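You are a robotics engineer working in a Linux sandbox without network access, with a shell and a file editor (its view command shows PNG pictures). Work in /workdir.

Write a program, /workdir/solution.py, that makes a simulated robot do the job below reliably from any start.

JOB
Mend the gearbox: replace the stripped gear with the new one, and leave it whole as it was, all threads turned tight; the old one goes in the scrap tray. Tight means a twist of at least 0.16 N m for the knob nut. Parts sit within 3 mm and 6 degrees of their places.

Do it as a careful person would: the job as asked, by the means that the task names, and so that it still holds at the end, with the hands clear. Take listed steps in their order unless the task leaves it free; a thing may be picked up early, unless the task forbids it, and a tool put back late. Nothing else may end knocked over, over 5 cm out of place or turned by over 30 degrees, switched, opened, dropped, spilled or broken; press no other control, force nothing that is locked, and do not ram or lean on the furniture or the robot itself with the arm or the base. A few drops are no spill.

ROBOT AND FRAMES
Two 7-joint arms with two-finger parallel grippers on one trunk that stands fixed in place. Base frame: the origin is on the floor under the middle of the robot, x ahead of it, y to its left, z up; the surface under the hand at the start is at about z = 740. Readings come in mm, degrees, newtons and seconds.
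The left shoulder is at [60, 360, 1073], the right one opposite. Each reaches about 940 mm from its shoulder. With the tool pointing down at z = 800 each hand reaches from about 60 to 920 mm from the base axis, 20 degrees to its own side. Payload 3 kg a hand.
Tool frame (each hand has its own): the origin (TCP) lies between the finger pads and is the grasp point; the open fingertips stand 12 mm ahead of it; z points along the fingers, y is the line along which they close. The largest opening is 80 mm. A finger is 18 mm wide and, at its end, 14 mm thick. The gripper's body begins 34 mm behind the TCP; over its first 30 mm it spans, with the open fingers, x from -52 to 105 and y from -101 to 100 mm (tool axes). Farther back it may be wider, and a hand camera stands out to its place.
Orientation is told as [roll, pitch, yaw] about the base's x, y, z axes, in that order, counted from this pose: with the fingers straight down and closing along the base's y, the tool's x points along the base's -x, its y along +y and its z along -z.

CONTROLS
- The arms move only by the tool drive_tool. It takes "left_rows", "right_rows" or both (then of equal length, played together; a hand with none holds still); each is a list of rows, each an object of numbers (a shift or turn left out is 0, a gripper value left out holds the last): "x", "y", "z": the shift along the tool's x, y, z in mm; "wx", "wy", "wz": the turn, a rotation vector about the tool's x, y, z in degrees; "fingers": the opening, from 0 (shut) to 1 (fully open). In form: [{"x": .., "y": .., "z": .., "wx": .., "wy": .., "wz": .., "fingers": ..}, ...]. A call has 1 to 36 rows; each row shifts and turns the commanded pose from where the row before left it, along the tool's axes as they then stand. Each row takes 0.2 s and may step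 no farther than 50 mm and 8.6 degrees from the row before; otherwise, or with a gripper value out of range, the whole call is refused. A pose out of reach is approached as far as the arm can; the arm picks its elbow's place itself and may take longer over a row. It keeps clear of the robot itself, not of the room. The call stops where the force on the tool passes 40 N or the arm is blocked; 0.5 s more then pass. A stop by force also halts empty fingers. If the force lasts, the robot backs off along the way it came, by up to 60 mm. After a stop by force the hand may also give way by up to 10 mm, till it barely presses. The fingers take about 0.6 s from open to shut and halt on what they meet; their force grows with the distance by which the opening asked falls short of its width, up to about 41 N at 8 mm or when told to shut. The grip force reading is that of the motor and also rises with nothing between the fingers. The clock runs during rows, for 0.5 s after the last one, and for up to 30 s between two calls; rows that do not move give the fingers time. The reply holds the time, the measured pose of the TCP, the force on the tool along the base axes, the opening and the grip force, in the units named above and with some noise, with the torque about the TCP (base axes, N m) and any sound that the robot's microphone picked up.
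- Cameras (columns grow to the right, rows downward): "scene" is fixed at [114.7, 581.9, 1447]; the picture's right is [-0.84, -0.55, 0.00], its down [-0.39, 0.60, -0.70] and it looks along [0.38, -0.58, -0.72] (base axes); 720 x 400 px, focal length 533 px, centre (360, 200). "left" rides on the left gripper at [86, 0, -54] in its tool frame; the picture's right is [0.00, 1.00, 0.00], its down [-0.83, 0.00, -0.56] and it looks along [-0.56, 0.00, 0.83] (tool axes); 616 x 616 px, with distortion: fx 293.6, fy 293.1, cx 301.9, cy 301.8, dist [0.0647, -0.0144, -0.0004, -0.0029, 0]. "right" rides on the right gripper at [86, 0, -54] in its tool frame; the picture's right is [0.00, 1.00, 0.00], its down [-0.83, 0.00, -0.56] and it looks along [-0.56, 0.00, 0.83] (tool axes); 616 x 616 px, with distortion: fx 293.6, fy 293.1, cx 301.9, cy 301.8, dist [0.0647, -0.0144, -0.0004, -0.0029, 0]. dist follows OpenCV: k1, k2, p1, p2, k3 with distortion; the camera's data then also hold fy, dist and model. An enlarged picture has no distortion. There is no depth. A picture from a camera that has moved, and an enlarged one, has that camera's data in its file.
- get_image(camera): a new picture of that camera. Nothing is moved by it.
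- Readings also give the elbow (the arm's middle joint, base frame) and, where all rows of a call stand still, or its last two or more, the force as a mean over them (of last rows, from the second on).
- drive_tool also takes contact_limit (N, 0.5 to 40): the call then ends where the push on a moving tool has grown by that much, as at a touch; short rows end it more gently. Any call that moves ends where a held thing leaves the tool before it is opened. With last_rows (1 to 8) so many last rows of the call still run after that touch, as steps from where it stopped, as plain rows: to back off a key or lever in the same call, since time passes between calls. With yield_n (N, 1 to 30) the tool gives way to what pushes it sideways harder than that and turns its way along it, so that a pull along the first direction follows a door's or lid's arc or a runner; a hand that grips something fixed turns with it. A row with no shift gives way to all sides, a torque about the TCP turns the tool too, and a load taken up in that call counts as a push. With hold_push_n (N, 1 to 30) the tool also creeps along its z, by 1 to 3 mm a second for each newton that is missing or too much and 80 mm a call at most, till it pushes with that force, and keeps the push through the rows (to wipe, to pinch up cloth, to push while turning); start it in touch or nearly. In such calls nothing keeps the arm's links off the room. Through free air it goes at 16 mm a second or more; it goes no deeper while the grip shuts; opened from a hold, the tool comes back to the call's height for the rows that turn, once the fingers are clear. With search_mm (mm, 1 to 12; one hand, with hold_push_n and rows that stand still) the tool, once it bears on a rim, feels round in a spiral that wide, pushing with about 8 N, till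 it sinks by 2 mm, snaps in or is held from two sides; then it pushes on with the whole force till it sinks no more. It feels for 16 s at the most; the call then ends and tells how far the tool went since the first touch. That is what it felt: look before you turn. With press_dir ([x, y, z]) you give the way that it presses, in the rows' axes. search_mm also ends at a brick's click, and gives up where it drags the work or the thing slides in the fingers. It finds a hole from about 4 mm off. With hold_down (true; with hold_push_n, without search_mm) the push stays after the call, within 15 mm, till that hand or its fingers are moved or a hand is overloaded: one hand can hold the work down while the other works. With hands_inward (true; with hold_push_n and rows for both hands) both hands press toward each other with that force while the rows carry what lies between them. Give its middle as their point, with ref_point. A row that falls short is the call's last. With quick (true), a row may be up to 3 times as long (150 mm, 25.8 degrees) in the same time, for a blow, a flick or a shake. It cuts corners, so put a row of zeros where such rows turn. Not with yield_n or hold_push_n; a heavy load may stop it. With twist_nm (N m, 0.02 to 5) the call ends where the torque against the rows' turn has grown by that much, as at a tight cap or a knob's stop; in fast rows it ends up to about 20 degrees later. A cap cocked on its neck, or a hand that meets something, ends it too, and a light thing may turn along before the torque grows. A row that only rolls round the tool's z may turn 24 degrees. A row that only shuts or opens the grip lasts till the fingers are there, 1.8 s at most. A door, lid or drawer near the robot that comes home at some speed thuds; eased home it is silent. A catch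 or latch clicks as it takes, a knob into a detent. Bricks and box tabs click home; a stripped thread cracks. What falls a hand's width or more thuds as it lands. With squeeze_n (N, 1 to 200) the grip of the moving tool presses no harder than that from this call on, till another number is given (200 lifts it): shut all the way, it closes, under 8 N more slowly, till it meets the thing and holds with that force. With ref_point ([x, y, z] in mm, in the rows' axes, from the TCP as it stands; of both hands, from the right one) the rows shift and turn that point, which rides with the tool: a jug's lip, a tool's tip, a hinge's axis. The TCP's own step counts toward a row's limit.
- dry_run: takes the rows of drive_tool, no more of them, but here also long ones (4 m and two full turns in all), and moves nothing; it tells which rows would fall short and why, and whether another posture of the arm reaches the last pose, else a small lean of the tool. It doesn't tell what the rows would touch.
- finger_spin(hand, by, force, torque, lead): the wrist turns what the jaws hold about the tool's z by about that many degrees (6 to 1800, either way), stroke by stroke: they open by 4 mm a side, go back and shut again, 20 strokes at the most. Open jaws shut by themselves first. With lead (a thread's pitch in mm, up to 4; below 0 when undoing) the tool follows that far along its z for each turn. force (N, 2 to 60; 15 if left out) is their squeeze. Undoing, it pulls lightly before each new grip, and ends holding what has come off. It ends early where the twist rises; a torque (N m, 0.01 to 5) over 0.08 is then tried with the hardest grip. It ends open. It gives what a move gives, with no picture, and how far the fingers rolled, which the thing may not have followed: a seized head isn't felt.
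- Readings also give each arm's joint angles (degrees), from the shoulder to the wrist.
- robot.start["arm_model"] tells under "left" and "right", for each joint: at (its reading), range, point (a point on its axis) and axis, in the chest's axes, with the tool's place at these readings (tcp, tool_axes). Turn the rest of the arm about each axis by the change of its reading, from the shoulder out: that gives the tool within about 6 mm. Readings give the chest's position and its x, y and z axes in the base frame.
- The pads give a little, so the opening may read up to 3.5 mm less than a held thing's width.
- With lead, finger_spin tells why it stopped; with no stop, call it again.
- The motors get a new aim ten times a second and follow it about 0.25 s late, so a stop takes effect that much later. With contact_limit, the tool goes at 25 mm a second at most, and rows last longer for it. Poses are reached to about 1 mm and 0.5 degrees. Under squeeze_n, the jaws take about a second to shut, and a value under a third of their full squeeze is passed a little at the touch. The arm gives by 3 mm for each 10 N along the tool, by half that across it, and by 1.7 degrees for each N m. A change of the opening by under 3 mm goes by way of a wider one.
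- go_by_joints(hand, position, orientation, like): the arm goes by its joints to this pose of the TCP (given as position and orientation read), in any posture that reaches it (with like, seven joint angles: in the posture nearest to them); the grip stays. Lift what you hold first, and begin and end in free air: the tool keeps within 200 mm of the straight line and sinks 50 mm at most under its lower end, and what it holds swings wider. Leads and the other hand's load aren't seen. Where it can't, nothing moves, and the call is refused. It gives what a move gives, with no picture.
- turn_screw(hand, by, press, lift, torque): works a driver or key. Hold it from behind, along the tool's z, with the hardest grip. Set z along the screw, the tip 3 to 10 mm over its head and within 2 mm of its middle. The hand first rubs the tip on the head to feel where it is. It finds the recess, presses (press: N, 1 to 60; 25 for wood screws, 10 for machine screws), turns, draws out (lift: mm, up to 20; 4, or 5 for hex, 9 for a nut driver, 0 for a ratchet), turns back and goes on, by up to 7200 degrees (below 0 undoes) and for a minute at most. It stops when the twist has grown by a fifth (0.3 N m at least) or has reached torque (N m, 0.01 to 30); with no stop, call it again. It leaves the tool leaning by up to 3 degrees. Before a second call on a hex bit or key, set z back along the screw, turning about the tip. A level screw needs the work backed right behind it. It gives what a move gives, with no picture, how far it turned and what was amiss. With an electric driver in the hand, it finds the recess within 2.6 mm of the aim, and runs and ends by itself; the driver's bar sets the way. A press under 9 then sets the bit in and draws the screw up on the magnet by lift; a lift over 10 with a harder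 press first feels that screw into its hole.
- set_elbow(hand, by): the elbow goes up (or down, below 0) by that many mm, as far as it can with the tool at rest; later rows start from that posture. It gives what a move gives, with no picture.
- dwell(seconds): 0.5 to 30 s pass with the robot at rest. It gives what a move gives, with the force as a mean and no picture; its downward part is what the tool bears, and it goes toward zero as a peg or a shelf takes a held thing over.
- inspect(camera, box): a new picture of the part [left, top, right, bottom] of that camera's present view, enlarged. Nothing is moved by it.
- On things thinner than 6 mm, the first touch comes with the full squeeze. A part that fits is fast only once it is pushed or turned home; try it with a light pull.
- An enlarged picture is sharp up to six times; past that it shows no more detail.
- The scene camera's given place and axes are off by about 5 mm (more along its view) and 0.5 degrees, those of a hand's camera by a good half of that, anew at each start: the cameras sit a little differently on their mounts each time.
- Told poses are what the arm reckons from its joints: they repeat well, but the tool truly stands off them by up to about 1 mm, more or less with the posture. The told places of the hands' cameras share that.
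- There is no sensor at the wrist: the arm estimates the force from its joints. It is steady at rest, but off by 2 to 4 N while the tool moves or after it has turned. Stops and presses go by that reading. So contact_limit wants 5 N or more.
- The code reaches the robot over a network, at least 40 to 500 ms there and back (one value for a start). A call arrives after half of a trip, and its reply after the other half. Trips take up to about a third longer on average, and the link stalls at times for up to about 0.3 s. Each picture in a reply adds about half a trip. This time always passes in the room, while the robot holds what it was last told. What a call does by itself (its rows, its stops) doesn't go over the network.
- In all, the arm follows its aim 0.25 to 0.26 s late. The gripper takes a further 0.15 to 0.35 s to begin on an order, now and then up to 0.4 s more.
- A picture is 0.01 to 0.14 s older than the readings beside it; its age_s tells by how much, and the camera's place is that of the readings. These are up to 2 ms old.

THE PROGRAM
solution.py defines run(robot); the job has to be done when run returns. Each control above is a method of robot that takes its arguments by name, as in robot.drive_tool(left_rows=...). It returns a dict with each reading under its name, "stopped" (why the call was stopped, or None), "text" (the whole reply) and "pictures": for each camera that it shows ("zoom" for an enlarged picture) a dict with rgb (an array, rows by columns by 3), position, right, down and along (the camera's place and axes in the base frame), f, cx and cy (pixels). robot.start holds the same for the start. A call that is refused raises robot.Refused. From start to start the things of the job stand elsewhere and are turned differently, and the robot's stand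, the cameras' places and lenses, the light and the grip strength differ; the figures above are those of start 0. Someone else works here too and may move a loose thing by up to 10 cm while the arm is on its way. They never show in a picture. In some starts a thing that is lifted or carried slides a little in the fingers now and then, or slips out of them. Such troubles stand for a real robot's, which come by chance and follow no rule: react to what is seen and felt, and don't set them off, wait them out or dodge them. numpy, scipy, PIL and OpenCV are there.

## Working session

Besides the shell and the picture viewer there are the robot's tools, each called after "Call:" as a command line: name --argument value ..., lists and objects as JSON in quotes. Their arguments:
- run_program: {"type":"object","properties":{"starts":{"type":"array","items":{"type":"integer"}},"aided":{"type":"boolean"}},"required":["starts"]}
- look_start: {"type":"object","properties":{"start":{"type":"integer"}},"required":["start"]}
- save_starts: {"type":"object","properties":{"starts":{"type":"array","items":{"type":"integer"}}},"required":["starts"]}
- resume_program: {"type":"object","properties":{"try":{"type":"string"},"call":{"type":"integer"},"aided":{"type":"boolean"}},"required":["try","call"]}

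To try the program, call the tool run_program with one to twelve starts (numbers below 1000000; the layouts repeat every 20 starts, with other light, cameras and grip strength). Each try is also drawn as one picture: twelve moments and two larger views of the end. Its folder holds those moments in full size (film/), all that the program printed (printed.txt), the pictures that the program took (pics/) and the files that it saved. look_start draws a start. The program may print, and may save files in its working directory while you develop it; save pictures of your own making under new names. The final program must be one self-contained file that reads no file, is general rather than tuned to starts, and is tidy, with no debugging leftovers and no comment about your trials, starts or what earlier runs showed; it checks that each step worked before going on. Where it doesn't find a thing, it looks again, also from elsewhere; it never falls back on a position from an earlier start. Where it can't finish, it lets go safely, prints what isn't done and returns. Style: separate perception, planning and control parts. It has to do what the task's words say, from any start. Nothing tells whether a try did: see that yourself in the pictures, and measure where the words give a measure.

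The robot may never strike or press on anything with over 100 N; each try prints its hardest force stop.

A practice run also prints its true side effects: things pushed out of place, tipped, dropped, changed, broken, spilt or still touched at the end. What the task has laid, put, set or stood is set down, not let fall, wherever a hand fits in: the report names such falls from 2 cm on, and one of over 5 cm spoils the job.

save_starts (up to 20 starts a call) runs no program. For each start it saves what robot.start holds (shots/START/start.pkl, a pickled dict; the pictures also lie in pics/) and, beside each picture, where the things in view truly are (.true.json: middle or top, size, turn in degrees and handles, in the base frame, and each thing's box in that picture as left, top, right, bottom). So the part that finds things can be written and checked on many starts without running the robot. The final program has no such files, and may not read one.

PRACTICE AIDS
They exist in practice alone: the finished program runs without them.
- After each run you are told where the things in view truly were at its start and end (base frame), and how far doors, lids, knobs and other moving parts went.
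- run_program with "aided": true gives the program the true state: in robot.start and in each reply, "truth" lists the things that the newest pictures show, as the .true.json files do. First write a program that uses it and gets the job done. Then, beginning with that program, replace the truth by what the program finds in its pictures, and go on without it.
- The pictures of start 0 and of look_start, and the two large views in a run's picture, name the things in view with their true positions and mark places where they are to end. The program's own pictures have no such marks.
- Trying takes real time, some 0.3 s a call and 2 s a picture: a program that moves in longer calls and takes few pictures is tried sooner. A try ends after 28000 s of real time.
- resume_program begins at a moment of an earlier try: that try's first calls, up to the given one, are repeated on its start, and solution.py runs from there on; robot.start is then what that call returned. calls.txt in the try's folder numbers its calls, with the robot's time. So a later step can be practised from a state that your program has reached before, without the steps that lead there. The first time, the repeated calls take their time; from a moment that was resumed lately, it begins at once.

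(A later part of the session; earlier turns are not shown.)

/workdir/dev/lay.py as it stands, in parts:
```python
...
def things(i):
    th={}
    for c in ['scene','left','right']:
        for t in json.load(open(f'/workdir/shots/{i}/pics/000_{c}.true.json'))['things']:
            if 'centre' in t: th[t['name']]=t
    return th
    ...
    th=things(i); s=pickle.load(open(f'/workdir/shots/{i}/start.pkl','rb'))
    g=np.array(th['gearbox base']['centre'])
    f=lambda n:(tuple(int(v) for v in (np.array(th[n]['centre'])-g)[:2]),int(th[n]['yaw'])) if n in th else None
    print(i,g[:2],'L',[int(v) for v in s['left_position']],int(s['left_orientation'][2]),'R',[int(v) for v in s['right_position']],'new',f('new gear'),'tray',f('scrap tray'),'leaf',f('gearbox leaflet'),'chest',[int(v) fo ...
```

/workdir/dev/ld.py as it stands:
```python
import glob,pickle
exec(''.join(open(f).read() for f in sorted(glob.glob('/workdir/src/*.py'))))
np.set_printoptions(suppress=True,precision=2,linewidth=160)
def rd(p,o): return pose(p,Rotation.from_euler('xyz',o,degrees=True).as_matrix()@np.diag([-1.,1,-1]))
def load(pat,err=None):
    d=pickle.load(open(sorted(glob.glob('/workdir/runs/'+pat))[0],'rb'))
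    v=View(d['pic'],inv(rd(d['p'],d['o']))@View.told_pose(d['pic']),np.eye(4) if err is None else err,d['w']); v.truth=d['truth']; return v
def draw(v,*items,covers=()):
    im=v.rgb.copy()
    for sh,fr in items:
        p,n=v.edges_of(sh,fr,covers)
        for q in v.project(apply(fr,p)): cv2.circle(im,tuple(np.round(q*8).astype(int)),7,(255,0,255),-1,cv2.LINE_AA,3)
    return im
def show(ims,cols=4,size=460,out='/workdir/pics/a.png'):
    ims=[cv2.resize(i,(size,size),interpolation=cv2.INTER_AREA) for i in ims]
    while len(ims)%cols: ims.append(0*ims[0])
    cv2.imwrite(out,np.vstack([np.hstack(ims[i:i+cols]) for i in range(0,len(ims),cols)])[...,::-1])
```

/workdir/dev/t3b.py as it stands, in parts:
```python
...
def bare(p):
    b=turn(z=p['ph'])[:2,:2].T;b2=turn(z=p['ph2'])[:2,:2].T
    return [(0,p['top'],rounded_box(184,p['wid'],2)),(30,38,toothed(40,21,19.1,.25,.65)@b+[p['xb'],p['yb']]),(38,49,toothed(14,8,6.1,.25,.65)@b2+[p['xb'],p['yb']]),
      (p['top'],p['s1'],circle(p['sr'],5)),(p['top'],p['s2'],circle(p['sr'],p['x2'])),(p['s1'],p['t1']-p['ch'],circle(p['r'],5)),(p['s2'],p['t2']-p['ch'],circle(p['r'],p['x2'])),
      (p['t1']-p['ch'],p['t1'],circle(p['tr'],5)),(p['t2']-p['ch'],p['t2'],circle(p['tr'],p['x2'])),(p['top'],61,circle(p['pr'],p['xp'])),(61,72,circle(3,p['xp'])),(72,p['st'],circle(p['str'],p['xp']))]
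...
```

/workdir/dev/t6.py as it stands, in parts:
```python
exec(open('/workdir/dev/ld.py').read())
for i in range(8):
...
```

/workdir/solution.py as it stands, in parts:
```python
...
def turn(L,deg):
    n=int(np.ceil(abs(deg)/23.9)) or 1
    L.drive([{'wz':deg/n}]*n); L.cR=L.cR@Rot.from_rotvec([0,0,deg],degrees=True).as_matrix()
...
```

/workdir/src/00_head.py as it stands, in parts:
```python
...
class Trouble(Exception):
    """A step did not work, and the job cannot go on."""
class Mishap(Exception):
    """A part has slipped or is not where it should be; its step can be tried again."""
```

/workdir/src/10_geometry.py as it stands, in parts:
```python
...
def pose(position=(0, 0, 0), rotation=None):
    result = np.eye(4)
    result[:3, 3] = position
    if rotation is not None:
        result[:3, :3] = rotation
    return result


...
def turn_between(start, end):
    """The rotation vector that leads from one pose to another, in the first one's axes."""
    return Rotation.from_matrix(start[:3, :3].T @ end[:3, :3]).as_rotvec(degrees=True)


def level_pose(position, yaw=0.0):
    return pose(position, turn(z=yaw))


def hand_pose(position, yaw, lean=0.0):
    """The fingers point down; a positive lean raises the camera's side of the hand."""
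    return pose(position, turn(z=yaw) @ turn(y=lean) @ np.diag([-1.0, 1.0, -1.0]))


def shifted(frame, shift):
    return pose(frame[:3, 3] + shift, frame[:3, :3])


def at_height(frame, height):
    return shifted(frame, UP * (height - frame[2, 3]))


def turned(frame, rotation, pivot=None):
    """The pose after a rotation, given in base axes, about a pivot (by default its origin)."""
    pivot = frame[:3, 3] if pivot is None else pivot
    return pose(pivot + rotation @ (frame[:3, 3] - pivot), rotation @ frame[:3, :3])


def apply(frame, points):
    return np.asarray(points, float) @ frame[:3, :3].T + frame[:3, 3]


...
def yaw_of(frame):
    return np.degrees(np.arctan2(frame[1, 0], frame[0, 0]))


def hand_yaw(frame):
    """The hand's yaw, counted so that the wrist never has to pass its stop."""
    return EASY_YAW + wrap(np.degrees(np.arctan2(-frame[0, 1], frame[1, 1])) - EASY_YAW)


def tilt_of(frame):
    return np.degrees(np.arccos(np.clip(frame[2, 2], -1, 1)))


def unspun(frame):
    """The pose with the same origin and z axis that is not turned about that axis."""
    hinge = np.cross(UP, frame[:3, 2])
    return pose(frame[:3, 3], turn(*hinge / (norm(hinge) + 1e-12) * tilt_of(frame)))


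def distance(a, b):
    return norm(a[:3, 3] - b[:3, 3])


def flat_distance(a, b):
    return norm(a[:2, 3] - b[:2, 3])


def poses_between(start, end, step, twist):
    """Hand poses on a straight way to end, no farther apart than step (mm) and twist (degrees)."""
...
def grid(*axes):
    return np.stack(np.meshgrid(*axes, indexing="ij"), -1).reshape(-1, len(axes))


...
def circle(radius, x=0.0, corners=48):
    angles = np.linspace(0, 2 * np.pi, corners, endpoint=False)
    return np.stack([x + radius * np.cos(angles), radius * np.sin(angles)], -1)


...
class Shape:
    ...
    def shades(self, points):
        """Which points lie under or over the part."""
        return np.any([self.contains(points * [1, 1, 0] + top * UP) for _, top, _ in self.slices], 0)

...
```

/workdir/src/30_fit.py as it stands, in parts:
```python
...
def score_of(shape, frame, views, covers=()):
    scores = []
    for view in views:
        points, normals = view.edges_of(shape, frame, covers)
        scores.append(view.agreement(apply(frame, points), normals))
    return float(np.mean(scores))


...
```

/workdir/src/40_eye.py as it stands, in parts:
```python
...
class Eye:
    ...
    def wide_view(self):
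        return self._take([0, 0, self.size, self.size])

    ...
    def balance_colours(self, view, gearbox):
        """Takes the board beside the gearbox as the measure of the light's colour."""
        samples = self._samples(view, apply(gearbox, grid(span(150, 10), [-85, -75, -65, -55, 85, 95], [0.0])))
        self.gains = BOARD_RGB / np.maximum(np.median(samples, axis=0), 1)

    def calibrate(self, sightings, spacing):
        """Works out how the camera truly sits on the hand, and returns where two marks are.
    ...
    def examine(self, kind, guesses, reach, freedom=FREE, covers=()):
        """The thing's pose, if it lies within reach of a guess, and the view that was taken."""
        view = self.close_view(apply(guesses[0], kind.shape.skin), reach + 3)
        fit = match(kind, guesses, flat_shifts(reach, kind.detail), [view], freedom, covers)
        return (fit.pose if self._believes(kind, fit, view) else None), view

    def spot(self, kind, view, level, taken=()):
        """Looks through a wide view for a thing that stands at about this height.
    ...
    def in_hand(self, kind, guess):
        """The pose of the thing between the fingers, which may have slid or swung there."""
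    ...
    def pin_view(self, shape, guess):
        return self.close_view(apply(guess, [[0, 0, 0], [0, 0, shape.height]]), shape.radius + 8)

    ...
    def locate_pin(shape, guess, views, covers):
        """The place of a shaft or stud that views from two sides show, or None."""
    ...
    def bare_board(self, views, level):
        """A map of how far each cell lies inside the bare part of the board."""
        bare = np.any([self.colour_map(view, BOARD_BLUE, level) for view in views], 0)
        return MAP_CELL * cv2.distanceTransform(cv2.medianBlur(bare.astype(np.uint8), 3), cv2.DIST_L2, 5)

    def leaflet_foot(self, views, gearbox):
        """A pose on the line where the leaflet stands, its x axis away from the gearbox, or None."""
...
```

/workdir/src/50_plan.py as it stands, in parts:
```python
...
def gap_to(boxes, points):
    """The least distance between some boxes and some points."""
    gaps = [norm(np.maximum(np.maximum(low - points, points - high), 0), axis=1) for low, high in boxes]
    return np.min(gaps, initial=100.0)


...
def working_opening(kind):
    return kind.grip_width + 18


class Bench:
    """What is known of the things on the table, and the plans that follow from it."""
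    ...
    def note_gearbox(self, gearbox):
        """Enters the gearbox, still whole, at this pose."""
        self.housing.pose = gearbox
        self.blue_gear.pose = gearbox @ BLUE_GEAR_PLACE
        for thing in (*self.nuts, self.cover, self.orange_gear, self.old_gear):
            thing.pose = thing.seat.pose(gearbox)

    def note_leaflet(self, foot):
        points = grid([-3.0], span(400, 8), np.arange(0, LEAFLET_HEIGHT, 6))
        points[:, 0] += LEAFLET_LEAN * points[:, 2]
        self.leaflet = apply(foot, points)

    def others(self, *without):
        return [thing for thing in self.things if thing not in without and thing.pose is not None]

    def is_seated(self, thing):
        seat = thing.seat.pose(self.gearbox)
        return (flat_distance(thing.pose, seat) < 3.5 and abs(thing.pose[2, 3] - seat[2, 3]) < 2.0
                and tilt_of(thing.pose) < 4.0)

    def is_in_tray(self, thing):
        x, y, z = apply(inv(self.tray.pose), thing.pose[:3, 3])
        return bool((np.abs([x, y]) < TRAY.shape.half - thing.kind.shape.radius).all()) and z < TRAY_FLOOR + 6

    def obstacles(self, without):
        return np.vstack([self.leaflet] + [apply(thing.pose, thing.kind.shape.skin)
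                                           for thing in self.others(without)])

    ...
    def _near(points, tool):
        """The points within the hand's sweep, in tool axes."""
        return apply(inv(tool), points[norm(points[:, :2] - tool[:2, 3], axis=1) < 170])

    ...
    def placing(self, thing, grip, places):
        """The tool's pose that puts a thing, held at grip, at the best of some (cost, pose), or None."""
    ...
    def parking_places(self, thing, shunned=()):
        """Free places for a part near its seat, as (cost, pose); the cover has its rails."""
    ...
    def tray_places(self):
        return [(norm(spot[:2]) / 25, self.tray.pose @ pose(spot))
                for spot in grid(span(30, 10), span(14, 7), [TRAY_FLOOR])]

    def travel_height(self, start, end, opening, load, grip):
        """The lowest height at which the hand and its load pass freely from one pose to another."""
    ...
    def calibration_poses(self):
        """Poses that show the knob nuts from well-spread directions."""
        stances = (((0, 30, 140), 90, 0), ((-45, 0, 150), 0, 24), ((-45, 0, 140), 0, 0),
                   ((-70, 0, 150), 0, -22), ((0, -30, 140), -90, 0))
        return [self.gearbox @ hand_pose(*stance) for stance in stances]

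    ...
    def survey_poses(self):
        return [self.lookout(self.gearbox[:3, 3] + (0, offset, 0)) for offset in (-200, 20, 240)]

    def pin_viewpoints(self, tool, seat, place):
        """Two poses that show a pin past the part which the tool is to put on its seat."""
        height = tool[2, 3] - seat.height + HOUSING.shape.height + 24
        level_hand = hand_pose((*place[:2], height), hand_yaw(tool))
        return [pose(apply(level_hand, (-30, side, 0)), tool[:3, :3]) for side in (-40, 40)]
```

```bash
cd /workdir && cat > src/60_arm.py <<'E'
# ======================================================================================
# Control: one arm and its fingers
# ======================================================================================

ROWS_PER_CALL = 36
ROW_TWIST = 8.0               # degrees a row may turn; a pure roll may go faster
ROW_ROLL = 23.8


class Arm:
    def __init__(self, robot, side):
        self.robot, self.side = robot, side
        self.held_width = None
        self._read(robot.start)

    def _read(self, reply):
        tilt = Rotation.from_euler("xyz", reply[f"{self.side}_orientation"], degrees=True).as_matrix()
        self.pose = turned(hand_pose(reply[f"{self.side}_position"], 0.0), tilt)
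        self.opening = reply[f"{self.side}_gripper_width"]
        self.torque = reply[f"{self.side}_ft_torque"][2]

    def _drive(self, rows, **limits):
        """Plays the rows, and tells whether they ran to their end."""
        for first in range(0, len(rows), ROWS_PER_CALL):
            reply = self.robot.drive_tool(**{f"{self.side}_rows": rows[first:first + ROWS_PER_CALL]}, **limits)
            self._read(reply)
            if self.held_width and self.opening < 0.6 * self.held_width:
                self.held_width = None
                raise Mishap("it slipped out of the fingers")
            if reply["stopped"]:
                return False
        return True

    def _rows(self, path):
        rows = []
        for start, end in zip([self.pose, *path], path):
            step = [*apply(inv(start), end[:3, 3]), *turn_between(start, end)]
            rows.append(dict(zip(("x", "y", "z", "wx", "wy", "wz"), map(float, step))))
        return rows

    @staticmethod
    def _fingers(opening):
        return {"fingers": float(opening / FULL_OPENING)}

    def follow(self, path, rests=0, **limits):
        """Goes through the poses, and tells whether it got through without a stop."""
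        return self._drive(self._rows(path) + [{"z": 0.0}] * rests, **limits)

    def go(self, target, opening=None):
        """Goes straight to a pose through free air."""
        for attempt in range(4):
            if opening is None and distance(self.pose, target) < 2 and norm(turn_between(self.pose, target)) < 1:
                return
            rows = self._rows(poses_between(self.pose, target, 28 if self.held_width else 42, ROW_TWIST))
            if opening is not None:
                rows[0].update(self._fingers(opening))
                opening = None
            self._drive(rows + [{"z": 0.0}], **({"contact_limit": 12} if attempt else {}))
        if distance(self.pose, target) > 6:
            raise Trouble(f"the {self.side} hand did not get to {np.round(target[:3, 3]).tolist()}")

    def feel_to(self, target, step=4.0, force=8.0):
        """Goes slowly to a pose, and tells whether it got there without meeting anything."""
        return self.follow(poses_between(self.pose, target, step, 4.0), contact_limit=force)

    def settle(self, target, tolerance=0.35):
        """Takes out the last fraction of a millimetre."""
        for _ in range(4):
            if flat_distance(self.pose, target) < tolerance and distance(self.pose, target) < 2 * tolerance:
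                return
            self.follow(poses_between(self.pose, target, 4.0, 2.0))

    def close(self):
        self._drive([self._fingers(0)])
        self.held_width = self.opening if self.opening > 3 else None

    def open(self, opening):
        self.held_width = None
        self._drive([self._fingers(opening)])

    def roll(self, degrees, opening, sink=0.0, pace=ROW_ROLL, start=None, **limits):
        """From a pose near by, sets the fingers and rolls the wrist, clockwise as seen from above."""
        count = int(abs(degrees) / pace) + 1
        rows = [] if start is None else self._rows(poses_between(self.pose, start, 4.0, ROW_TWIST))
        rows += [self._fingers(opening)] + [{"wz": degrees / count, "z": sink / count}] * count
        return self._drive(rows, **limits)

    def mean_torque(self):
        """The torque about the vertical while the arm rests."""
        readings = []
        for _ in range(3):
            self._read(self.robot.dwell(seconds=0.5))
            readings.append(self.torque)
        return float(np.mean(readings))


E
cat > src/70_job.py <<'E'
# ======================================================================================
# Skills: looking, taking, putting and screwing, each with its check
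# ======================================================================================

HIGH = 1080.0
RIGHT_REST = hand_pose((400, -480, HIGH), 0.0)
OVERVIEWS = [hand_pose((x, y, HIGH), 0.0) for x, y in ((400, 100), (430, 380), (480, -120), (560, 120))]
HOVER = 32.0                  # over a grasp, for the look before it
STROKE = 190.0                # of the wrist between two grips on a nut
STROKE_LEAD = STROKE / 360 * THREAD_PITCH
SPINNING_GRIP = NUT.grip_width - 3.5
SPINNING_GAP = NUT.grip_width + 12
TIGHT = 0.24                  # N m; the margin over the job's 0.16 covers the reading's noise


class Mechanic:
    def __init__(self, robot):
        self.arm, self.idle_arm = Arm(robot, "left"), Arm(robot, "right")
        self.eye = Eye(robot, self.arm)
        self.bench = Bench()
        self.load = None          # the thing in the hand
        self.grip = None          # its pose in the tool's axes

    # ---- getting about

    def travel(self, target, opening=None):
        """Up, across and down, clear of all that is known to stand on the table."""
        widest = max(self.arm.opening, opening or 0)
        height = self.bench.travel_height(self.arm.pose, target, widest, self.load, self.grip)
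        self.arm.go(at_height(self.arm.pose, height))
        self.arm.go(at_height(target, height), opening)
        self.arm.go(target)

    def rise(self, height):
        self.arm.go(shifted(self.arm.pose, UP * height))

    # ---- looking

    def find_gearbox(self):
        """Finds the gearbox by its cover, and measures it and the camera's mount by its nuts."""
        for arm, rest in ((self.idle_arm, RIGHT_REST), (self.arm, OVERVIEWS[0])):
            arm.go(at_height(arm.pose, max(arm.pose[2, 3], HIGH)))
            arm.go(rest)
        for overview in OVERVIEWS:
            self.arm.go(overview)
            view = self.eye.wide_view()
            cover = self.eye.spot(COVER, view, TABLE_HEIGHT + BOARD_THICKNESS + COVER_SEAT.height)
            if cover is not None:
                break
        else:
            raise Trouble("the gearbox was not found")
        self.bench.note_gearbox(shifted(cover, -UP * COVER_SEAT.height))
        self.eye.balance_colours(view, self.bench.gearbox)
        first, second = self.eye.calibrate(self._sight_nuts(), np.ptp(COVER_SEAT.places))
        yaw = np.degrees(np.arctan2(*(second - first)[1::-1]))
        self.bench.note_gearbox(level_pose((first + second) / 2 - UP * (NUT_SEATS[0].height + NUT.shape.height), yaw))

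    def _sight_nuts(self):
        sightings = []
        for viewpoint in self.bench.calibration_poses():
            self.arm.go(viewpoint)
            for index, nut in enumerate(self.bench.nuts):
                found, view = self.eye.examine(NUT, [nut.pose], 10, LEVEL)
                if found is not None:
                    sightings.append((view, index, apply(found, UP * NUT.shape.height)))
        self.arm.go(self.bench.lookout(self.bench.gearbox[:3, 3], 180))
        if min(sum(index == wanted for _, index, _ in sightings) for wanted in (0, 1)) < 3:
            raise Trouble("the knob nuts were not seen on the gearbox")
        return sightings

    def survey(self):
        """Finds the other things, the bare parts of the board and the leaflet."""
        bench, views = self.bench, []
        for lookout in bench.survey_poses():
            self.arm.go(lookout)
            views.append(self.eye.wide_view())
            for thing in (bench.new_gear, bench.tray, bench.rails):
                if thing.pose is None:
                    thing.pose = self.eye.spot(thing.kind, views[-1], bench.level)
        bench.bare = self.eye.bare_board(views, bench.level)
        foot = self.eye.leaflet_foot(views, bench.gearbox)
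        if foot is not None:
            bench.note_leaflet(foot)
        for thing in (bench.new_gear, bench.tray):
            if thing.pose is None:
                self.seek(thing)

    def see(self, thing, reach=4.0, freedom=FREE):
        """Tells whether a thing is where it was last seen, and notes its exact pose."""
        covers = [(self.load.kind.shape, self.arm.pose @ self.grip)] if self.load else []
        found, _ = self.eye.examine(thing.kind, [thing.pose], reach, freedom, covers)
        if found is not None:
            thing.pose = found
        return found is not None

    def seek(self, thing):
        """Looks for a thing, first round its last place and then all over the board."""
        bench = self.bench
        lookouts = [shifted(lookout, (-40, 60, -30)) for lookout in bench.survey_poses()]
        if thing.pose is not None:
            lookouts.insert(0, bench.lookout(thing.pose[:3, 3], 170))
        twins = [other.pose for other in bench.others(thing) if other.kind is thing.kind]
        heights = [0.0] + ([RAILS.shape.height, thing.seat.height] if thing.seat else [])
        for lookout in lookouts:
            self.travel(lookout, None if self.load else FULL_OPENING)
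            view = self.eye.wide_view()
            for height in heights:
                found = self.eye.spot(thing.kind, view, bench.level + height, twins)
                if found is not None:
                    thing.pose = found
                    return
        raise Trouble(f"the {thing.name} was not found")

    def see_load(self):
        """Measures how the load now sits in the fingers."""
        found = self.eye.in_hand(self.load.kind, self.arm.pose @ self.grip)
        if found is None:
            raise Mishap("it does not sit properly in the fingers")
        self.load.pose = found
        self.grip = inv(self.arm.pose) @ found

    def measure_seat(self, thing, tool):
        """The exact pose of the load's seat; the gearbox has some play in its brackets."""
        seat, gearbox = thing.seat, self.bench.gearbox
        covers = [(other.kind.shape, other.pose) for other in self.bench.others(thing, self.bench.housing)
                  if other.kind.teeth and flat_distance(other.pose, gearbox) < 50]
        pins = []
        for place in seat.places:
            guess, views = gearbox @ pose((place, 0, seat.height)), []
            for viewpoint in self.bench.pin_viewpoints(tool, seat, guess[:3, 3]):
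                self.travel(viewpoint)
                views.append(self.eye.pin_view(seat.pin, guess))
            pins.append(self.eye.locate_pin(seat.pin, guess, views, covers))
            if pins[-1] is None:
                raise Trouble(f"the place for the {thing.name} was not seen in the gearbox")
        yaw = yaw_of(gearbox) if len(pins) == 1 else np.degrees(np.arctan2(*(pins[1] - pins[0])[1::-1]))
        return level_pose(np.mean(pins, 0), yaw)

    # ---- taking

    def transfer(self, thing, put):
        """Takes a thing and puts it away with put; after a mishap it begins again."""
        for _ in range(6):
            try:
                if self.load is not None:
                    self.put_down_by_feel()
                self.take(thing)
                put(thing)
                return
            except Mishap as mishap:
                print(f"{thing.name}: {mishap}; trying again")
                self.note_loss()
        raise Trouble(f"the {thing.name} could not be handled")

    def note_loss(self):
        """If the hand has lost its load, expects it on the board underneath."""
        if self.load is not None and self.arm.held_width is None:
            below = at_height(self.arm.pose @ self.grip, self.bench.level)
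            self.load.pose, self.load = level_pose(below[:3, 3], yaw_of(below)), None
            self.lost = True

    def take(self, thing):
        if getattr(self, "lost", False):
            self.lost = False
            self.seek(thing)
        for _ in range(6):
            expected = thing.pose
            self.travel(shifted(self.bench.grasp(thing), HOVER * expected[:3, 2]), working_opening(thing.kind))
            if not self.see(thing):
                self.seek(thing)
            elif distance(thing.pose, expected) > 3:
                continue
            elif thing.kind is NUT and flat_distance(thing.pose, thing.seat.pose(self.bench.gearbox)) < 4:
                self.unscrew(thing)
                return
            elif self._close_on(thing):
                self._lift(thing)
                return
        raise Trouble(f"the {thing.name} could not be taken")

    def _close_on(self, thing):
        """Goes down round a thing and grips it, unless it has been moved meanwhile."""
        hover, expected, grasp = self.arm.pose, thing.pose, self.bench.grasp(thing)
        if self.arm.feel_to(grasp, 5.0, 10.0) and self.see(thing) and distance(thing.pose, expected) < 2.5:
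            self.arm.settle(at_height(shifted(grasp, thing.pose[:3, 3] - expected[:3, 3]), grasp[2, 3]), 0.5)
            self.arm.close()
            if abs(self.arm.opening - thing.kind.grip_width) < 5:
                self.load, self.grip = thing, inv(self.arm.pose) @ thing.pose
                return True
            self.arm.open(working_opening(thing.kind))
        self.arm.go(hover)
        return False

    def _lift(self, thing):
        """Draws the load straight up; if it binds, it is eased by a slight twist."""
        goal = shifted(self.arm.pose, UP * 26)
        for twist in (0, 2, -2):
            if self.arm.feel_to(turned(goal, turn(z=twist if thing.kind.teeth else 0)), 5.0, 10.0):
                self.see_load()
                return
        raise Trouble(f"the {thing.name} does not come free")

    # ---- putting

    def _let_go(self):
        thing, self.load = self.load, None
        self.arm.open(working_opening(thing.kind))
        self.rise(HOVER)

    def _plan_placing(self, places):
        tool = self.bench.placing(self.load, self.grip, places)
        if tool is None:
            raise Mishap("held like this, the hand has no room to put it down")
        return tool

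    def _lower_onto(self, place):
        """Lowers the load from just over a place, and tells whether it has come to stand there."""
        self.see_load()
        hinge = unspun(self.load.pose)[:3, :3].T
        tool = shifted(turned(self.arm.pose, hinge, self.load.pose[:3, 3]), place[:3, 3] - self.load.pose[:3, 3])
        for _ in range(2):
            self.arm.feel_to(shifted(tool, -0.6 * UP), 3.0, 6.0)
            if self.arm.pose[2, 3] - tool[2, 3] < 2.5:
                break
        self.see_load()
        return self.load.pose[2, 3] - place[2, 3] < 3

    def park(self, thing):
        """Sets a part down beside the gearbox."""
        shunned = []
        for _ in range(3):
            tool = self._plan_placing(self.bench.parking_places(thing, shunned))
            place = tool @ self.grip
            self.travel(shifted(tool, UP * 22))
            if self._lower_onto(place):
                self._let_go()
                return
            shunned.append(place)
        raise Trouble(f"there is no free place for the {thing.name}")

    def put_down_by_feel(self):
        """Gets rid of a load that is held badly: lowers it over a free place until it touches."""
        place = self.bench.parking_places(self.load)[0][1]
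        upright = hand_pose(place[:3, 3] + UP * FINGER_REACH, EASY_YAW)
        self.travel(shifted(upright, UP * 45))
        self.arm.feel_to(upright, 3.0, 6.0)
        self.load.pose = self.arm.pose @ self.grip
        self._let_go()

    def scrap(self, gear):
        """Lays a gear in the scrap tray."""
        bench = self.bench
        for _ in range(5):
            expected = bench.tray.pose
            tool = self._plan_placing(bench.tray_places())
            place = tool @ self.grip
            self.travel(shifted(tool, UP * 36))
            if not self.see(bench.tray, 6.0, LEVEL):
                self.seek(bench.tray)
            elif flat_distance(bench.tray.pose, expected) < 5 and self._lower_onto(place):
                self._let_go()
                self.check_scrapped(gear)
                return
        raise Trouble(f"the {gear.name} could not be laid in the tray")

    def check_scrapped(self, gear):
        for thing, freedom in ((self.bench.tray, LEVEL), (gear, FREE)):
            if not self.see(thing, 6.0, freedom):
                self.seek(thing)
        if not self.bench.is_in_tray(gear):
            raise Mishap("it does not lie in the tray")

    def _bring_over_seat(self, thing):
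        """Carries the load to just over its pins, and returns the measured seat."""
        tool = self._plan_placing([(0.0, thing.seat.pose(self.bench.gearbox))])
        seat = self.measure_seat(thing, tool)
        self.see_load()
        tool = self._plan_placing([(0.0, seat)])
        if thing.kind is NUT:
            tool = turned(tool, turn(z=EASY_YAW + STROKE / 2 - hand_yaw(tool)), seat[:3, 3])
        self.travel(shifted(tool, UP * (thing.seat.pin.height + 13)))
        return seat

    def _align(self, goal):
        """Brings the load to a pose by sight, coming down on it in ever smaller steps."""
        for height in (4.0, 1.0, 0.5, 0.0, 0.0, 0.0):
            self.see_load()
            now = unspun(self.load.pose) if self.load.kind.teeth else self.load.pose
            wanted = pose(goal[:3, 3]) if self.load.kind.teeth else goal
            ends = [(-self.load.kind.shape.radius, 0, 0), (self.load.kind.shape.radius, 0, 0)]
            miss = np.abs(apply(now, ends) - apply(wanted, ends)).max(0)
            if norm(miss[:2]) < 0.35 and miss[2] < 1.8 and tilt_of(now) < 1.2:
                return
            tool = shifted(wanted, UP * height) @ inv(now) @ self.arm.pose
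            self.arm.follow(poses_between(self.arm.pose, tool, 4.0, 2.0), rests=1, contact_limit=10)

    def fit(self, thing):
        """Slides a gear or the cover down over its pins, and lets go only once it is seated."""
        seat = self._bring_over_seat(thing)
        entry = thing.seat.pin.height + 2.0
        for offset in [(0.0, 0.0)] * 2 + list(circle(0.9, corners=6)):
            self._align(shifted(seat, (*offset, entry)))
            if self._push_home(seat):
                self._let_go()
                if not (self.see(thing) and self.bench.is_seated(thing)):
                    raise Mishap("it has not stayed on its seat")
                return
            self.arm.feel_to(shifted(self.arm.pose, UP * (seat[2, 3] + entry + 6 - thing.pose[2, 3])), 5.0, 15.0)
        raise Mishap("it does not slide onto its seat")

    def _push_home(self, seat):
        """Presses the load lightly down; where tooth stands on tooth, turns it a little."""
        thing = self.load
        for twist in (0, 0, 3, 3, 3):
            gap = thing.pose[2, 3] - seat[2, 3]
            tool = turned(self.arm.pose, turn(z=twist), thing.pose[:3, 3])
            self.arm.follow([tool, *poses_between(tool, shifted(tool, -UP * (gap + 0.7)), 2.2, 2.0)], contact_limit=6)
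            self.see_load()
            gap = thing.pose[2, 3] - seat[2, 3]
            if gap < 1.3:
                return True
            if gap > thing.seat.pin.height - 3 or (twist and not thing.kind.teeth):
                break
        return False

    # ---- screwing

    def _aim_at(self, nut, yaw):
        """Looks at a nut on its stud, and gives the pose that grips it on its axis."""
        if not self.see(nut, 3.0, LEVEL):
            raise Mishap("it is no longer on its stud")
        return hand_pose(nut.pose[:3, 3] + UP * (NUT.grip_heights[0] + FINGER_REACH), yaw)

    def _rise_of(self, nut):
        return nut.pose[2, 3] - nut.seat.pose(self.bench.gearbox)[2, 3]

    def unscrew(self, nut):
        """Turns a nut off its stud, and ends holding it."""
        yaw = EASY_YAW - STROKE / 2
        nut.pose = pose(nut.pose[:3, 3])
        hold = self._aim_at(nut, yaw)
        needed = (THREAD_LENGTH - max(self._rise_of(nut) - 1, 0)) / STROKE_LEAD
        self.arm.go(shifted(hold, UP * HOVER), SPINNING_GAP)
        if not self.arm.feel_to(hold, 5.0, 10.0):
            raise Mishap("the fingers met something on the way down")
        for stroke in range(1, int(needed) + 9):
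            self.arm.roll(-STROKE, 0 if stroke == 1 else SPINNING_GRIP, -STROKE_LEAD, start=self._aim_at(nut, yaw))
            nut.pose = shifted(nut.pose, UP * STROKE_LEAD)
            if stroke > needed and self._comes_free(nut):
                return
            self.arm.roll(STROKE, SPINNING_GAP)
        raise Trouble("a knob nut does not come off its stud")

    def _comes_free(self, nut):
        """Lifts the gripped nut a little; it is free if the cover under it stays down."""
        cover, hold = self.bench.cover, self.arm.pose
        end = (nut.seat.places[0], 0, 0)
        if not self.see(cover):
            raise Trouble("the cover was not seen under the knob nut")
        before = cover.pose
        self.arm.follow(poses_between(hold, shifted(hold, UP * 4.5), 1.6, 2.0), rests=1)
        free = (self.arm.pose[2, 3] - hold[2, 3] > 2.5 and self.see(cover)
                and norm(apply(cover.pose, end) - apply(before, end)) < 1.6)
        cover.pose = before
        if free:
            self.load, self.grip = nut, inv(hold) @ nut.pose
            self.arm.close()
            self._lift(nut)
        else:
            self.arm.follow(poses_between(self.arm.pose, shifted(self.arm.pose, -UP * 4.5), 1.6, 2.0))
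        return free

    def screw_on(self, nut):
        """Starts a nut on its stud, runs it down and turns it tight."""
        yaw = EASY_YAW + STROKE / 2
        self._start_thread(nut)
        for stroke in range(18):
            hold = self._aim_at(nut, yaw)
            if self._rise_of(nut) < 2 * STROKE_LEAD:
                self._tighten(nut, yaw)
                return
            if stroke > 3 and self._rise_of(nut) > THREAD_LENGTH - 1:
                break
            self.arm.roll(STROKE, SPINNING_GRIP, STROKE_LEAD, start=hold)
            self.arm.roll(hand_yaw(self.arm.pose) - yaw, SPINNING_GAP)
        raise Mishap("its thread has not caught")

    def _start_thread(self, nut):
        """Sets the nut on the stud's end and gives it a first turn under a light push."""
        seat = self._bring_over_seat(nut)
        self._align(shifted(seat, UP * (nut.seat.pin.height + 2.0)))
        start = shifted(self.arm.pose, UP * (seat[2, 3] + THREAD_LENGTH - 0.8 - nut.pose[2, 3]))
        swing = [shifted(turned(start, turn(z=-angle), nut.pose[:3, 3]), -UP * angle / 180)
                 for angle in np.arange(0, 130, ROW_TWIST)]
        self.arm.follow(poses_between(self.arm.pose, start, 1.5, 2.0) + swing)
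        self.load, self.arm.held_width = None, None
        nut.pose = pose(seat[:3, 3] + UP * THREAD_LENGTH)
        self.arm.open(SPINNING_GAP)
        self.arm.go(self._aim_at(nut, EASY_YAW + STROKE / 2))

    def _tighten(self, nut, yaw):
        """Turns slowly until the twist rises; the twist held is how much it drops on letting go."""
        limit = TIGHT + 0.04
        for _ in range(8):
            stopped = not self.arm.roll(STROKE, 0, STROKE_LEAD, 6.0, self._aim_at(nut, yaw), twist_nm=limit)
            gripping = self.arm.mean_torque()
            self.arm.open(SPINNING_GAP)
            held = gripping - self.arm.mean_torque()
            if held >= TIGHT and self.see(nut, 3.0, LEVEL) and self.bench.is_seated(nut):
                print(f"knob nut tight at {held:.2f} N m")
                self.rise(HOVER)
                return
            limit += 0.04 * stopped
            self.arm.roll(hand_yaw(self.arm.pose) - yaw, SPINNING_GAP)
        raise Trouble("a knob nut does not get tight")

    # ---- ending

    def check_work(self):
        bench = self.bench
        self.travel(bench.lookout(bench.tray.pose[:3, 3], 130), FULL_OPENING)
        try:
            self.check_scrapped(bench.old_gear)
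        except Mishap:
            self.transfer(bench.old_gear, self.scrap)
        self.travel(bench.lookout(bench.gearbox[:3, 3], 170), FULL_OPENING)
        for thing in (bench.cover, *bench.nuts):
            if not (self.see(thing) and bench.is_seated(thing)):
                raise Trouble(f"the {thing.name} was not seen in its place")

    def withdraw(self):
        """Sets down what is still in the hand, and takes the hand clear."""
        self.note_loss()
        if self.load is not None:
            self.put_down_by_feel()
        self.arm.open(min(self.arm.opening + 12, FULL_OPENING))
        self.arm.go(at_height(self.arm.pose, HIGH - 40))


# ======================================================================================
# The job
# ======================================================================================

def run(robot):
    mechanic = Mechanic(robot)
    bench = mechanic.bench

    def move(thing, put):
        return lambda: mechanic.transfer(thing, put)

    steps = [
        ("find the gearbox", mechanic.find_gearbox),
        ("find the new gear and the scrap tray", mechanic.survey),
        ("take off the first knob nut", move(bench.nuts[0], mechanic.park)),
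        ("take off the second knob nut", move(bench.nuts[1], mechanic.park)),
        ("take off the cover", move(bench.cover, mechanic.park)),
        ("take out the orange gear", move(bench.orange_gear, mechanic.park)),
        ("lay the stripped gear in the scrap tray", move(bench.old_gear, mechanic.scrap)),
        ("fit the new gear", move(bench.new_gear, mechanic.fit)),
        ("put the orange gear back", move(bench.orange_gear, mechanic.fit)),
        ("put the cover back", move(bench.cover, mechanic.fit)),
        ("screw the first knob nut tight", move(bench.nuts[0], mechanic.screw_on)),
        ("screw the second knob nut tight", move(bench.nuts[1], mechanic.screw_on)),
        ("check the finished work", mechanic.check_work),
    ]
    try:
        while steps:
            steps[0][1]()
            del steps[0]
        print("The gearbox is mended, and the stripped gear lies in the scrap tray.")
    except (Trouble, robot.Refused) as trouble:
        print(f"Stopped: {trouble}. Not done: {'; '.join(name for name, _ in steps)}.")
    try:
        mechanic.withdraw()
    except (Trouble, Mishap, robot.Refused) as trouble:
        print(f"The hand could not be taken clear: {trouble}.")
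E
cat > dev/patch.py <<'E'


# ---------------------------------------------------------------- development logging
import builtins, pickle, sys, time, traceback
np.set_printoptions(suppress=True, precision=2, linewidth=200)
_LOG = open('log.txt', 'w'); _T0 = time.time(); _S = dict(n=0, t=0, fits=[], truth=None)
def _log(*a): builtins.print(*a, file=_LOG, flush=True)
def print(*a): builtins.print(f"[{_S['n']}]", *a); _log('PRINT', *a)
def _who():
    f = sys._getframe(2); names = []
    while f:
        if isinstance(f.f_locals.get('self'), (Mechanic, Eye, Arm)) and f.f_code.co_name not in ('_drive', '_take', 'follow', '<listcomp>'): names.append(f.f_code.co_name)
        f = f.f_back
    return '<'.join(names[:3])
def _p(T): return 'None' if T is None else f"{T[:3,3].round(2).tolist()} y{yaw_of(T):.1f} t{tilt_of(T):.1f}"
class _Robot:
    def __init__(s, r): s.r = r; s.start = r.start; s.Refused = r.Refused
    def __getattr__(s, name):
        def call(**k):
            rep = getattr(s.r, name)(**k); _S['n'] += 1
            side = 'right' if 'right_rows' in k else 'left'
            if rep.get('truth'): _S['truth'] = rep['truth']
            if side + '_position' in rep:
                g = lambda key: np.round(rep[side + '_' + key], 2).tolist()
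                extra = {a: b for a, b in rep.items() if not a.startswith(('left', 'right', 'chest', 'stop')) and a not in ('text', 'pictures', 'truth', 'time_s')}
                _log(_S['n'], f"t{rep['time_s']}/{time.time()-_T0:.0f}", _who(), g('position'), g('orientation'), 'F', g('contact_force'), 'Tz', g('ft_torque')[2], 'w', g('gripper_width'), 'g', g('finger_force'), 'j7', g('joint angles')[6], ('STOP ' + rep['stopped'][:130]) if rep['stopped'] else '', extra or '')
            return rep
        return call
_NAMES = {id(v): k for k, v in list(globals().items()) if isinstance(v, Kind)}
_TRUE = dict(NEW_GEAR='new gear', OLD_GEAR='stripped gear', ORANGE_GEAR='orange gear', NUT='knob nut', COVER='gearbox cover', TRAY='scrap tray')
def _keep(**k):
    with open('fits.pkl', 'ab') as f: pickle.dump(k, f)
_match = match
def match(kind, guesses, shifts, views, freedom, covers=()):
    t = time.process_time(); fit = _match(kind, guesses, shifts, views, freedom, covers); name = _NAMES.get(id(kind), '?')
    tr = [t for t in _S['truth'] or [] if t['name'] == _TRUE.get(name) and 'centre' in t]
    tr = sorted(tr, key=lambda t: norm(np.array(t['centre']) - fit.pose[:3, 3]))[:1]
    _log(_S['n'], '  FIT', _who(), name, _p(fit.pose), f's{fit.score:.2f} cpu{time.process_time()-t:.1f}', *[('true', t['centre'], t['yaw'], t['tilt']) for t in tr])
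    _keep(n=[v.n for v in views], name=name, guess=guesses[0], pose=fit.pose, score=fit.score, opening=views[0].opening, error=inv(views[0].told) @ views[0].camera, who=_who())
    return fit
_take = Eye._take
def _take2(self, box):
    v = _take(self, box); v.n = _S['n']; return v
Eye._take = _take2
_pin = Eye.locate_pin
def _pin2(shape, guess, views, covers):
    r = _pin(shape, guess, views, covers); T = guess if r is None else pose(r, guess[:3, :3])
    _log(_S['n'], '  PIN', r, 'off', T[:3, 3] - guess[:3, 3], [round(score_of(shape, T, [v], covers), 2) for v in views])
    _keep(n=[v.n for v in views], name='PIN%g' % shape.height, guess=guess, pose=T, score=0, opening=views[0].opening, error=inv(views[0].told) @ views[0].camera, who='pin')
    return r
Eye.locate_pin = staticmethod(_pin2)
_cal = Eye.calibrate
def _cal2(self, s, sp):
    r = _cal(self, s, sp); _log('  CAL', len(s), r.tolist(), self.mount_error[:3, 3], turn_between(np.eye(4), self.mount_error), 'gains', self.gains); return r
Eye.calibrate = _cal2
_foot = Eye.leaflet_foot
def _foot2(self, v, g):
    r = _foot(self, v, g); _log('  LEAFLET', _p(r), [x.n for x in v]); _keep(name='survey', n=[x.n for x in v], gearbox=g, gains=self.gains, error=self.mount_error, opening=80); return r
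Eye.leaflet_foot = _foot2
_transfer = Mechanic.transfer
def _transfer2(s, thing, put):
    _log('=====', _S['n'], thing.name, put.__name__)
    _keep(name='state', n=[_S['n']], poses=[t.pose for t in s.bench.things], leaflet=s.bench.leaflet)
    return _transfer(s, thing, put)
Mechanic.transfer = _transfer2
_run = run
def run(robot):
    try: _run(_Robot(robot))
    except Exception: print(traceback.format_exc()[-900:])
E
cat > build.sh <<'E'
#!/bin/sh
# build.sh [extra files]: concatenates src (and extras) into solution.py
cd /workdir; cat src/*.py "$@" > solution.py; python -c "
import os,time;os.chdir('/tmp');t=time.time();exec(open('/workdir/solution.py').read());print('ok',round(time.time()-t,1))"; wc -l solution.py
E
chmod +x build.sh; cat > dev/stop1.py <<'E'
_t3 = Mechanic.transfer
def _t4(s, thing, put):
    if thing is s.bench.nuts[1]: raise Trouble('dev stop')
    return _t3(s, thing, put)
Mechanic.transfer = _t4
E
./build.sh dev/patch.py dev/stop1.py; python -m pyflakes solution.py 2>&1 | head
```

```text
[0] ok 0.5
1602 solution.py
python3.13: No module named pyflakes
```

```bash
cd /workdir && cat > dev/t7.py <<'E'
exec(open('/workdir/dev/ld.py').read())
import sys,time; sys.path.insert(0,'dev'); from lay import things
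for i in (0,3,5,6,7,8,10,12,14,17,18):
    th=things(i); b=Bench(); g=np.array([*th['gearbox base']['centre'][:2],750.]); b.note_gearbox(level_pose(g,-90))
    P=lambda n:level_pose([*th[n]['centre'][:2],750],th[n]['yaw'])
    b.new_gear.pose=P('new gear'); b.tray.pose=P('scrap tray'); b.rails.pose=b.gearbox@pose((20,-115,0))
    b.note_leaflet(level_pose([*th['gearbox leaflet']['centre'][:2],740],th['gearbox leaflet']['yaw']+90)@pose((-118,0,0)))
    loc=apply(inv(b.gearbox),grid(MAP_X,MAP_Y,[750.])); bare=((abs(loc[:,0])<360)&(loc[:,1]>-185)&(loc[:,1]<115))
    for t in b.others(): bare&=~t.kind.shape.shades(apply(inv(t.pose),grid(MAP_X,MAP_Y,[750.])))
    b.bare=2*cv2.distanceTransform(bare.reshape(len(MAP_X),-1).astype('u1'),cv2.DIST_L2,5)
    out=[];t0=time.time()
    d=lambda T:f"{(T[:3,3]-g).round().astype(int).tolist()}/{hand_yaw(T):.0f}/{180-tilt_of(T):.0f}".replace(' ','') if T is not None else 'None'
    for t in [*b.nuts,b.cover,b.orange_gear,b.old_gear]:
        G=b.grasp(t); grip=inv(G)@t.pose; T=b.placing(t,grip,b.tray_places() if t is b.old_gear else b.parking_places(t)); h=b.travel_height(shifted(G,UP*26),shifted(T,UP*22),20,t,grip); t.pose=T@grip
        out.append((d(G)+'>' if i==0 else '')+d(T)+(f'h{h-750:.0f}' if i==0 else ''))
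    for t in [b.new_gear]:
        G=b.grasp(t); grip=inv(G)@t.pose; T=b.placing(t,grip,[(0,t.seat.pose(b.gearbox))]); out.append('NEW '+d(G)+'>'+d(T)+f' room {gap_to(BODY_BOXES,b._near(b.obstacles(t),G)):.1f}')
    print(i,*out,round(time.time()-t0,1))
E
python dev/t7.py
```

```text
0 [0,80,81]/-90/0>[15,165,15]/-90/0h107 [0,-80,81]/-90/0>[-105,-150,15]/-90/0h107 [0,0,66]/-90/0>[-135,165,5]/-90/0h92 [0,-36,72]/-90/0>[-135,-240,22]/-90/0h110 [0,-5,62]/-90/0>[15,-235,26]/-90/0h108 NEW [-62,226,22]/-90/0>[0,-5,62]/-90/0 room 48.4 0.8
3 [0,165,15]/-90/0 [-105,-150,15]/-90/0 [-150,165,5]/-90/0 [-135,-240,22]/-90/0 [15,-235,26]/-90/0 NEW [-85,114,22]/-75/0>[0,-5,62]/-90/0 room 23.0 0.8
5 [0,165,15]/-90/0 [-105,-150,15]/-90/0 [-60,225,5]/-90/0 [-135,-240,22]/-90/0 [15,-235,26]/-90/0 NEW [104,105,23]/-15/8>[0,-5,63]/-90/8 room 9.2 1.0
6 [0,165,15]/-90/0 [-105,-150,15]/-90/0 [-60,225,5]/-90/0 [-135,-240,22]/-90/0 [15,-235,26]/-90/0 NEW [74,-119,22]/0/0>[0,-5,62]/-90/0 room 7.9 1.0
7 [30,210,15]/-90/0 [-105,-150,15]/-90/0 [-75,240,5]/-90/0 [-135,-240,22]/-90/0 [15,-235,26]/-90/0 NEW [-15,129,23]/-90/14>[0,-5,63]/-90/14 room 9.3 1.0
8 [0,165,15]/-90/0 [-105,-150,15]/-90/0 [-120,195,5]/-90/0 [-135,-240,22]/-90/0 [15,-235,26]/-90/0 NEW [76,-7,22]/-15/0>[0,-5,62]/-90/0 room 9.5 0.9
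10 [0,165,15]/-90/0 [-90,-150,15]/-90/0 [-90,240,5]/-90/0 [-75,-255,22]/-90/0 [53,-159,26]/-30/0 NEW [19,253,22]/-90/0>[0,-5,62]/-90/0 room 35.1 0.9
12 [0,165,15]/-90/0 [-150,-150,15]/-90/0 [-60,225,5]/-90/0 [-30,-300,22]/-90/0 [-6,-171,26]/-120/0 NEW [95,-22,22]/-15/0>[0,-5,62]/-90/0 room 5.5 1.5
14 [-90,150,15]/-90/0 [-105,-150,15]/-90/0 [-150,180,5]/-90/0 [-135,-240,22]/-90/0 [1,-205,26]/-90/0 NEW [-19,216,22]/-90/0>[0,-5,62]/-90/0 room 51.5 0.9
17 [0,165,15]/-90/0 [-105,-150,15]/-90/0 [-60,225,5]/-90/0 [-135,-240,22]/-90/0 [15,-235,26]/-90/0 NEW [90,-10,25]/-15/4>[0,-5,65]/-90/4 room 6.4 1.6Traceback (most recent call last):
  File "/workdir/dev/t7.py", line 14, in <module>
    G=b.grasp(t); grip=inv(G)@t.pose; T=b.placing(t,grip,b.tray_places() if t is b.old_gear else b.parking_places(t)); h=b.travel_height(shifted(G,UP*26),shifted(T,UP*22),20,t,grip); t.pose=T@grip
                                                                                                                                                          ~~~~~~~^^^^^^^^^
  File "<string>", line 65, in shifted
TypeError: 'NoneType' object is not subscriptable
```

Call:
run_program --starts '[0,12]' --aided true

```text
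start 0: the program ran to its end; ended at 140 s after 97 calls; force stops 0; side effects: none; picture: runs/009_start0/film.png
truly, at the start (base frame, mm): blue gear middle [463.0, 124.0, 789.0], turned -90.0 degrees; new gear middle [401.0, 326.0, 759.0], turned -96.0 degrees; orange gear middle [463.0, 64.0, 812.0], turned -90.0 degrees; gearbox cover middle [463.0, 100.0, 813.0], turned -90.0 degrees; knob nut middle [463.0, 180.0, 824.0], turned -90.0 degrees; knob nut middle [463.0, 20.0, 824.0], turned -90.0 degrees; stripped gear middle [463.0, 95.0, 799.0], turned -90.0 degrees; scrap tray top [478.0, -135.0, 754.0], turned -90.0 degrees; gearbox base middle [463.0, 100.0, 786.0], turned -90.0 degrees; scrap tray middle [478.0, -135.0, 763.0], turned -90.0 degrees; gearbox repair board middle [428.0, 100.0, 751.0], turned -90.0 degrees; gearbox leaflet middle [699.0, 63.0, 873.0], turned -89.0 degrees; controller leaflet middle [932.0, -205.0, 873.0], turned -90.0 degrees; cup leaflet middle [932.0, 410.0, 873.0], turned -90.0 degrees
truly, at the end (base frame, mm): blue gear middle [463.0, 123.0, 789.0], turned -90.0 degrees; new gear middle [401.0, 326.0, 759.0], turned -96.0 degrees; orange gear middle [463.0, 63.0, 812.0], turned -90.0 degrees; gearbox cover middle [463.0, 99.0, 813.0], turned -90.0 degrees; knob nut middle [479.0, 267.0, 758.0], turned -94.0 degrees; knob nut middle [463.0, 19.0, 824.0], turned -90.0 degrees; stripped gear middle [463.0, 94.0, 799.0], turned -90.0 degrees; scrap tray top [478.0, -135.0, 754.0], turned -90.0 degrees; gearbox base middle [463.0, 99.0, 786.0], turned -90.0 degrees; gearbox repair board middle [428.0, 100.0, 751.0], turned -90.0 degrees; gearbox leaflet middle [699.0, 63.0, 873.0], turned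 -89.0 degrees; black patch lead middle [548.0, -643.0, 743.0]; black patch plug middle [649.0, -598.0, 746.0], turned -90.0 degrees
[95] Stopped: dev stop. Not done: take off the second knob nut; take off the cover; take out the orange gear; lay the stripped gear in the scrap tray; fit the new gear; put the orange gear back; put the cover back; screw the first knob nut tight; screw the second knob nut tight; check the finished work.

start 12: the program ran to its end; ended at 144 s after 91 calls; force stops 0; side effects: none; picture: runs/009_start12/film.png
truly, at the start (base frame, mm): blue gear middle [463.0, 124.0, 789.0], turned -90.0 degrees; new gear middle [558.0, 78.0, 759.0], turned -121.0 degrees; orange gear middle [463.0, 64.0, 812.0], turned -90.0 degrees; gearbox cover middle [463.0, 100.0, 813.0], turned -90.0 degrees; knob nut middle [463.0, 180.0, 824.0], turned -90.0 degrees; knob nut middle [463.0, 20.0, 824.0], turned -90.0 degrees; stripped gear middle [463.0, 95.0, 799.0], turned -90.0 degrees; scrap tray top [457.0, -71.0, 754.0], turned -12.0 degrees; scrap tray middle [457.0, -71.0, 763.0], turned -12.0 degrees; gearbox leaflet middle [716.0, 83.0, 873.0], turned -92.0 degrees; gearbox base middle [463.0, 100.0, 786.0], turned -90.0 degrees; cup leaflet middle [932.0, 410.0, 873.0], turned -90.0 degrees; gearbox repair board middle [428.0, 100.0, 751.0], turned -90.0 degrees; controller leaflet middle [932.0, -205.0, 873.0], turned -90.0 degrees
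truly, at the end (base frame, mm): blue gear middle [464.0, 123.0, 789.0], turned -90.0 degrees; new gear middle [558.0, 78.0, 759.0], turned -121.0 degrees; orange gear middle [464.0, 63.0, 812.0], turned -89.0 degrees; gearbox cover middle [463.0, 99.0, 813.0], turned -90.0 degrees; knob nut middle [462.0, 267.0, 758.0], turned -157.0 degrees; knob nut middle [463.0, 19.0, 824.0], turned -90.0 degrees; stripped gear middle [464.0, 94.0, 799.0], turned -89.0 degrees; scrap tray top [457.0, -71.0, 754.0], turned -12.0 degrees; gearbox base middle [463.0, 99.0, 786.0], turned -90.0 degrees; gearbox repair board middle [428.0, 100.0, 751.0], turned -90.0 degrees; gearbox leaflet middle [716.0, 83.0, 873.0], turned -92.0 degrees; black patch lead middle [548.0, -643.0, 743.0]; black patch plug middle [649.0, -598.0, 746.0], turned -90.0 degrees; scrap tray middle [457.0, -71.0, 763.0], turned -12.0 degrees
[89] Stopped: dev stop. Not done: take off the second knob nut; take off the cover; take out the orange gear; lay the stripped gear in the scrap tray; fit the new gear; put the orange gear back; put the cover back; screw the first knob nut tight; screw the second knob nut tight; check the finished work.
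```

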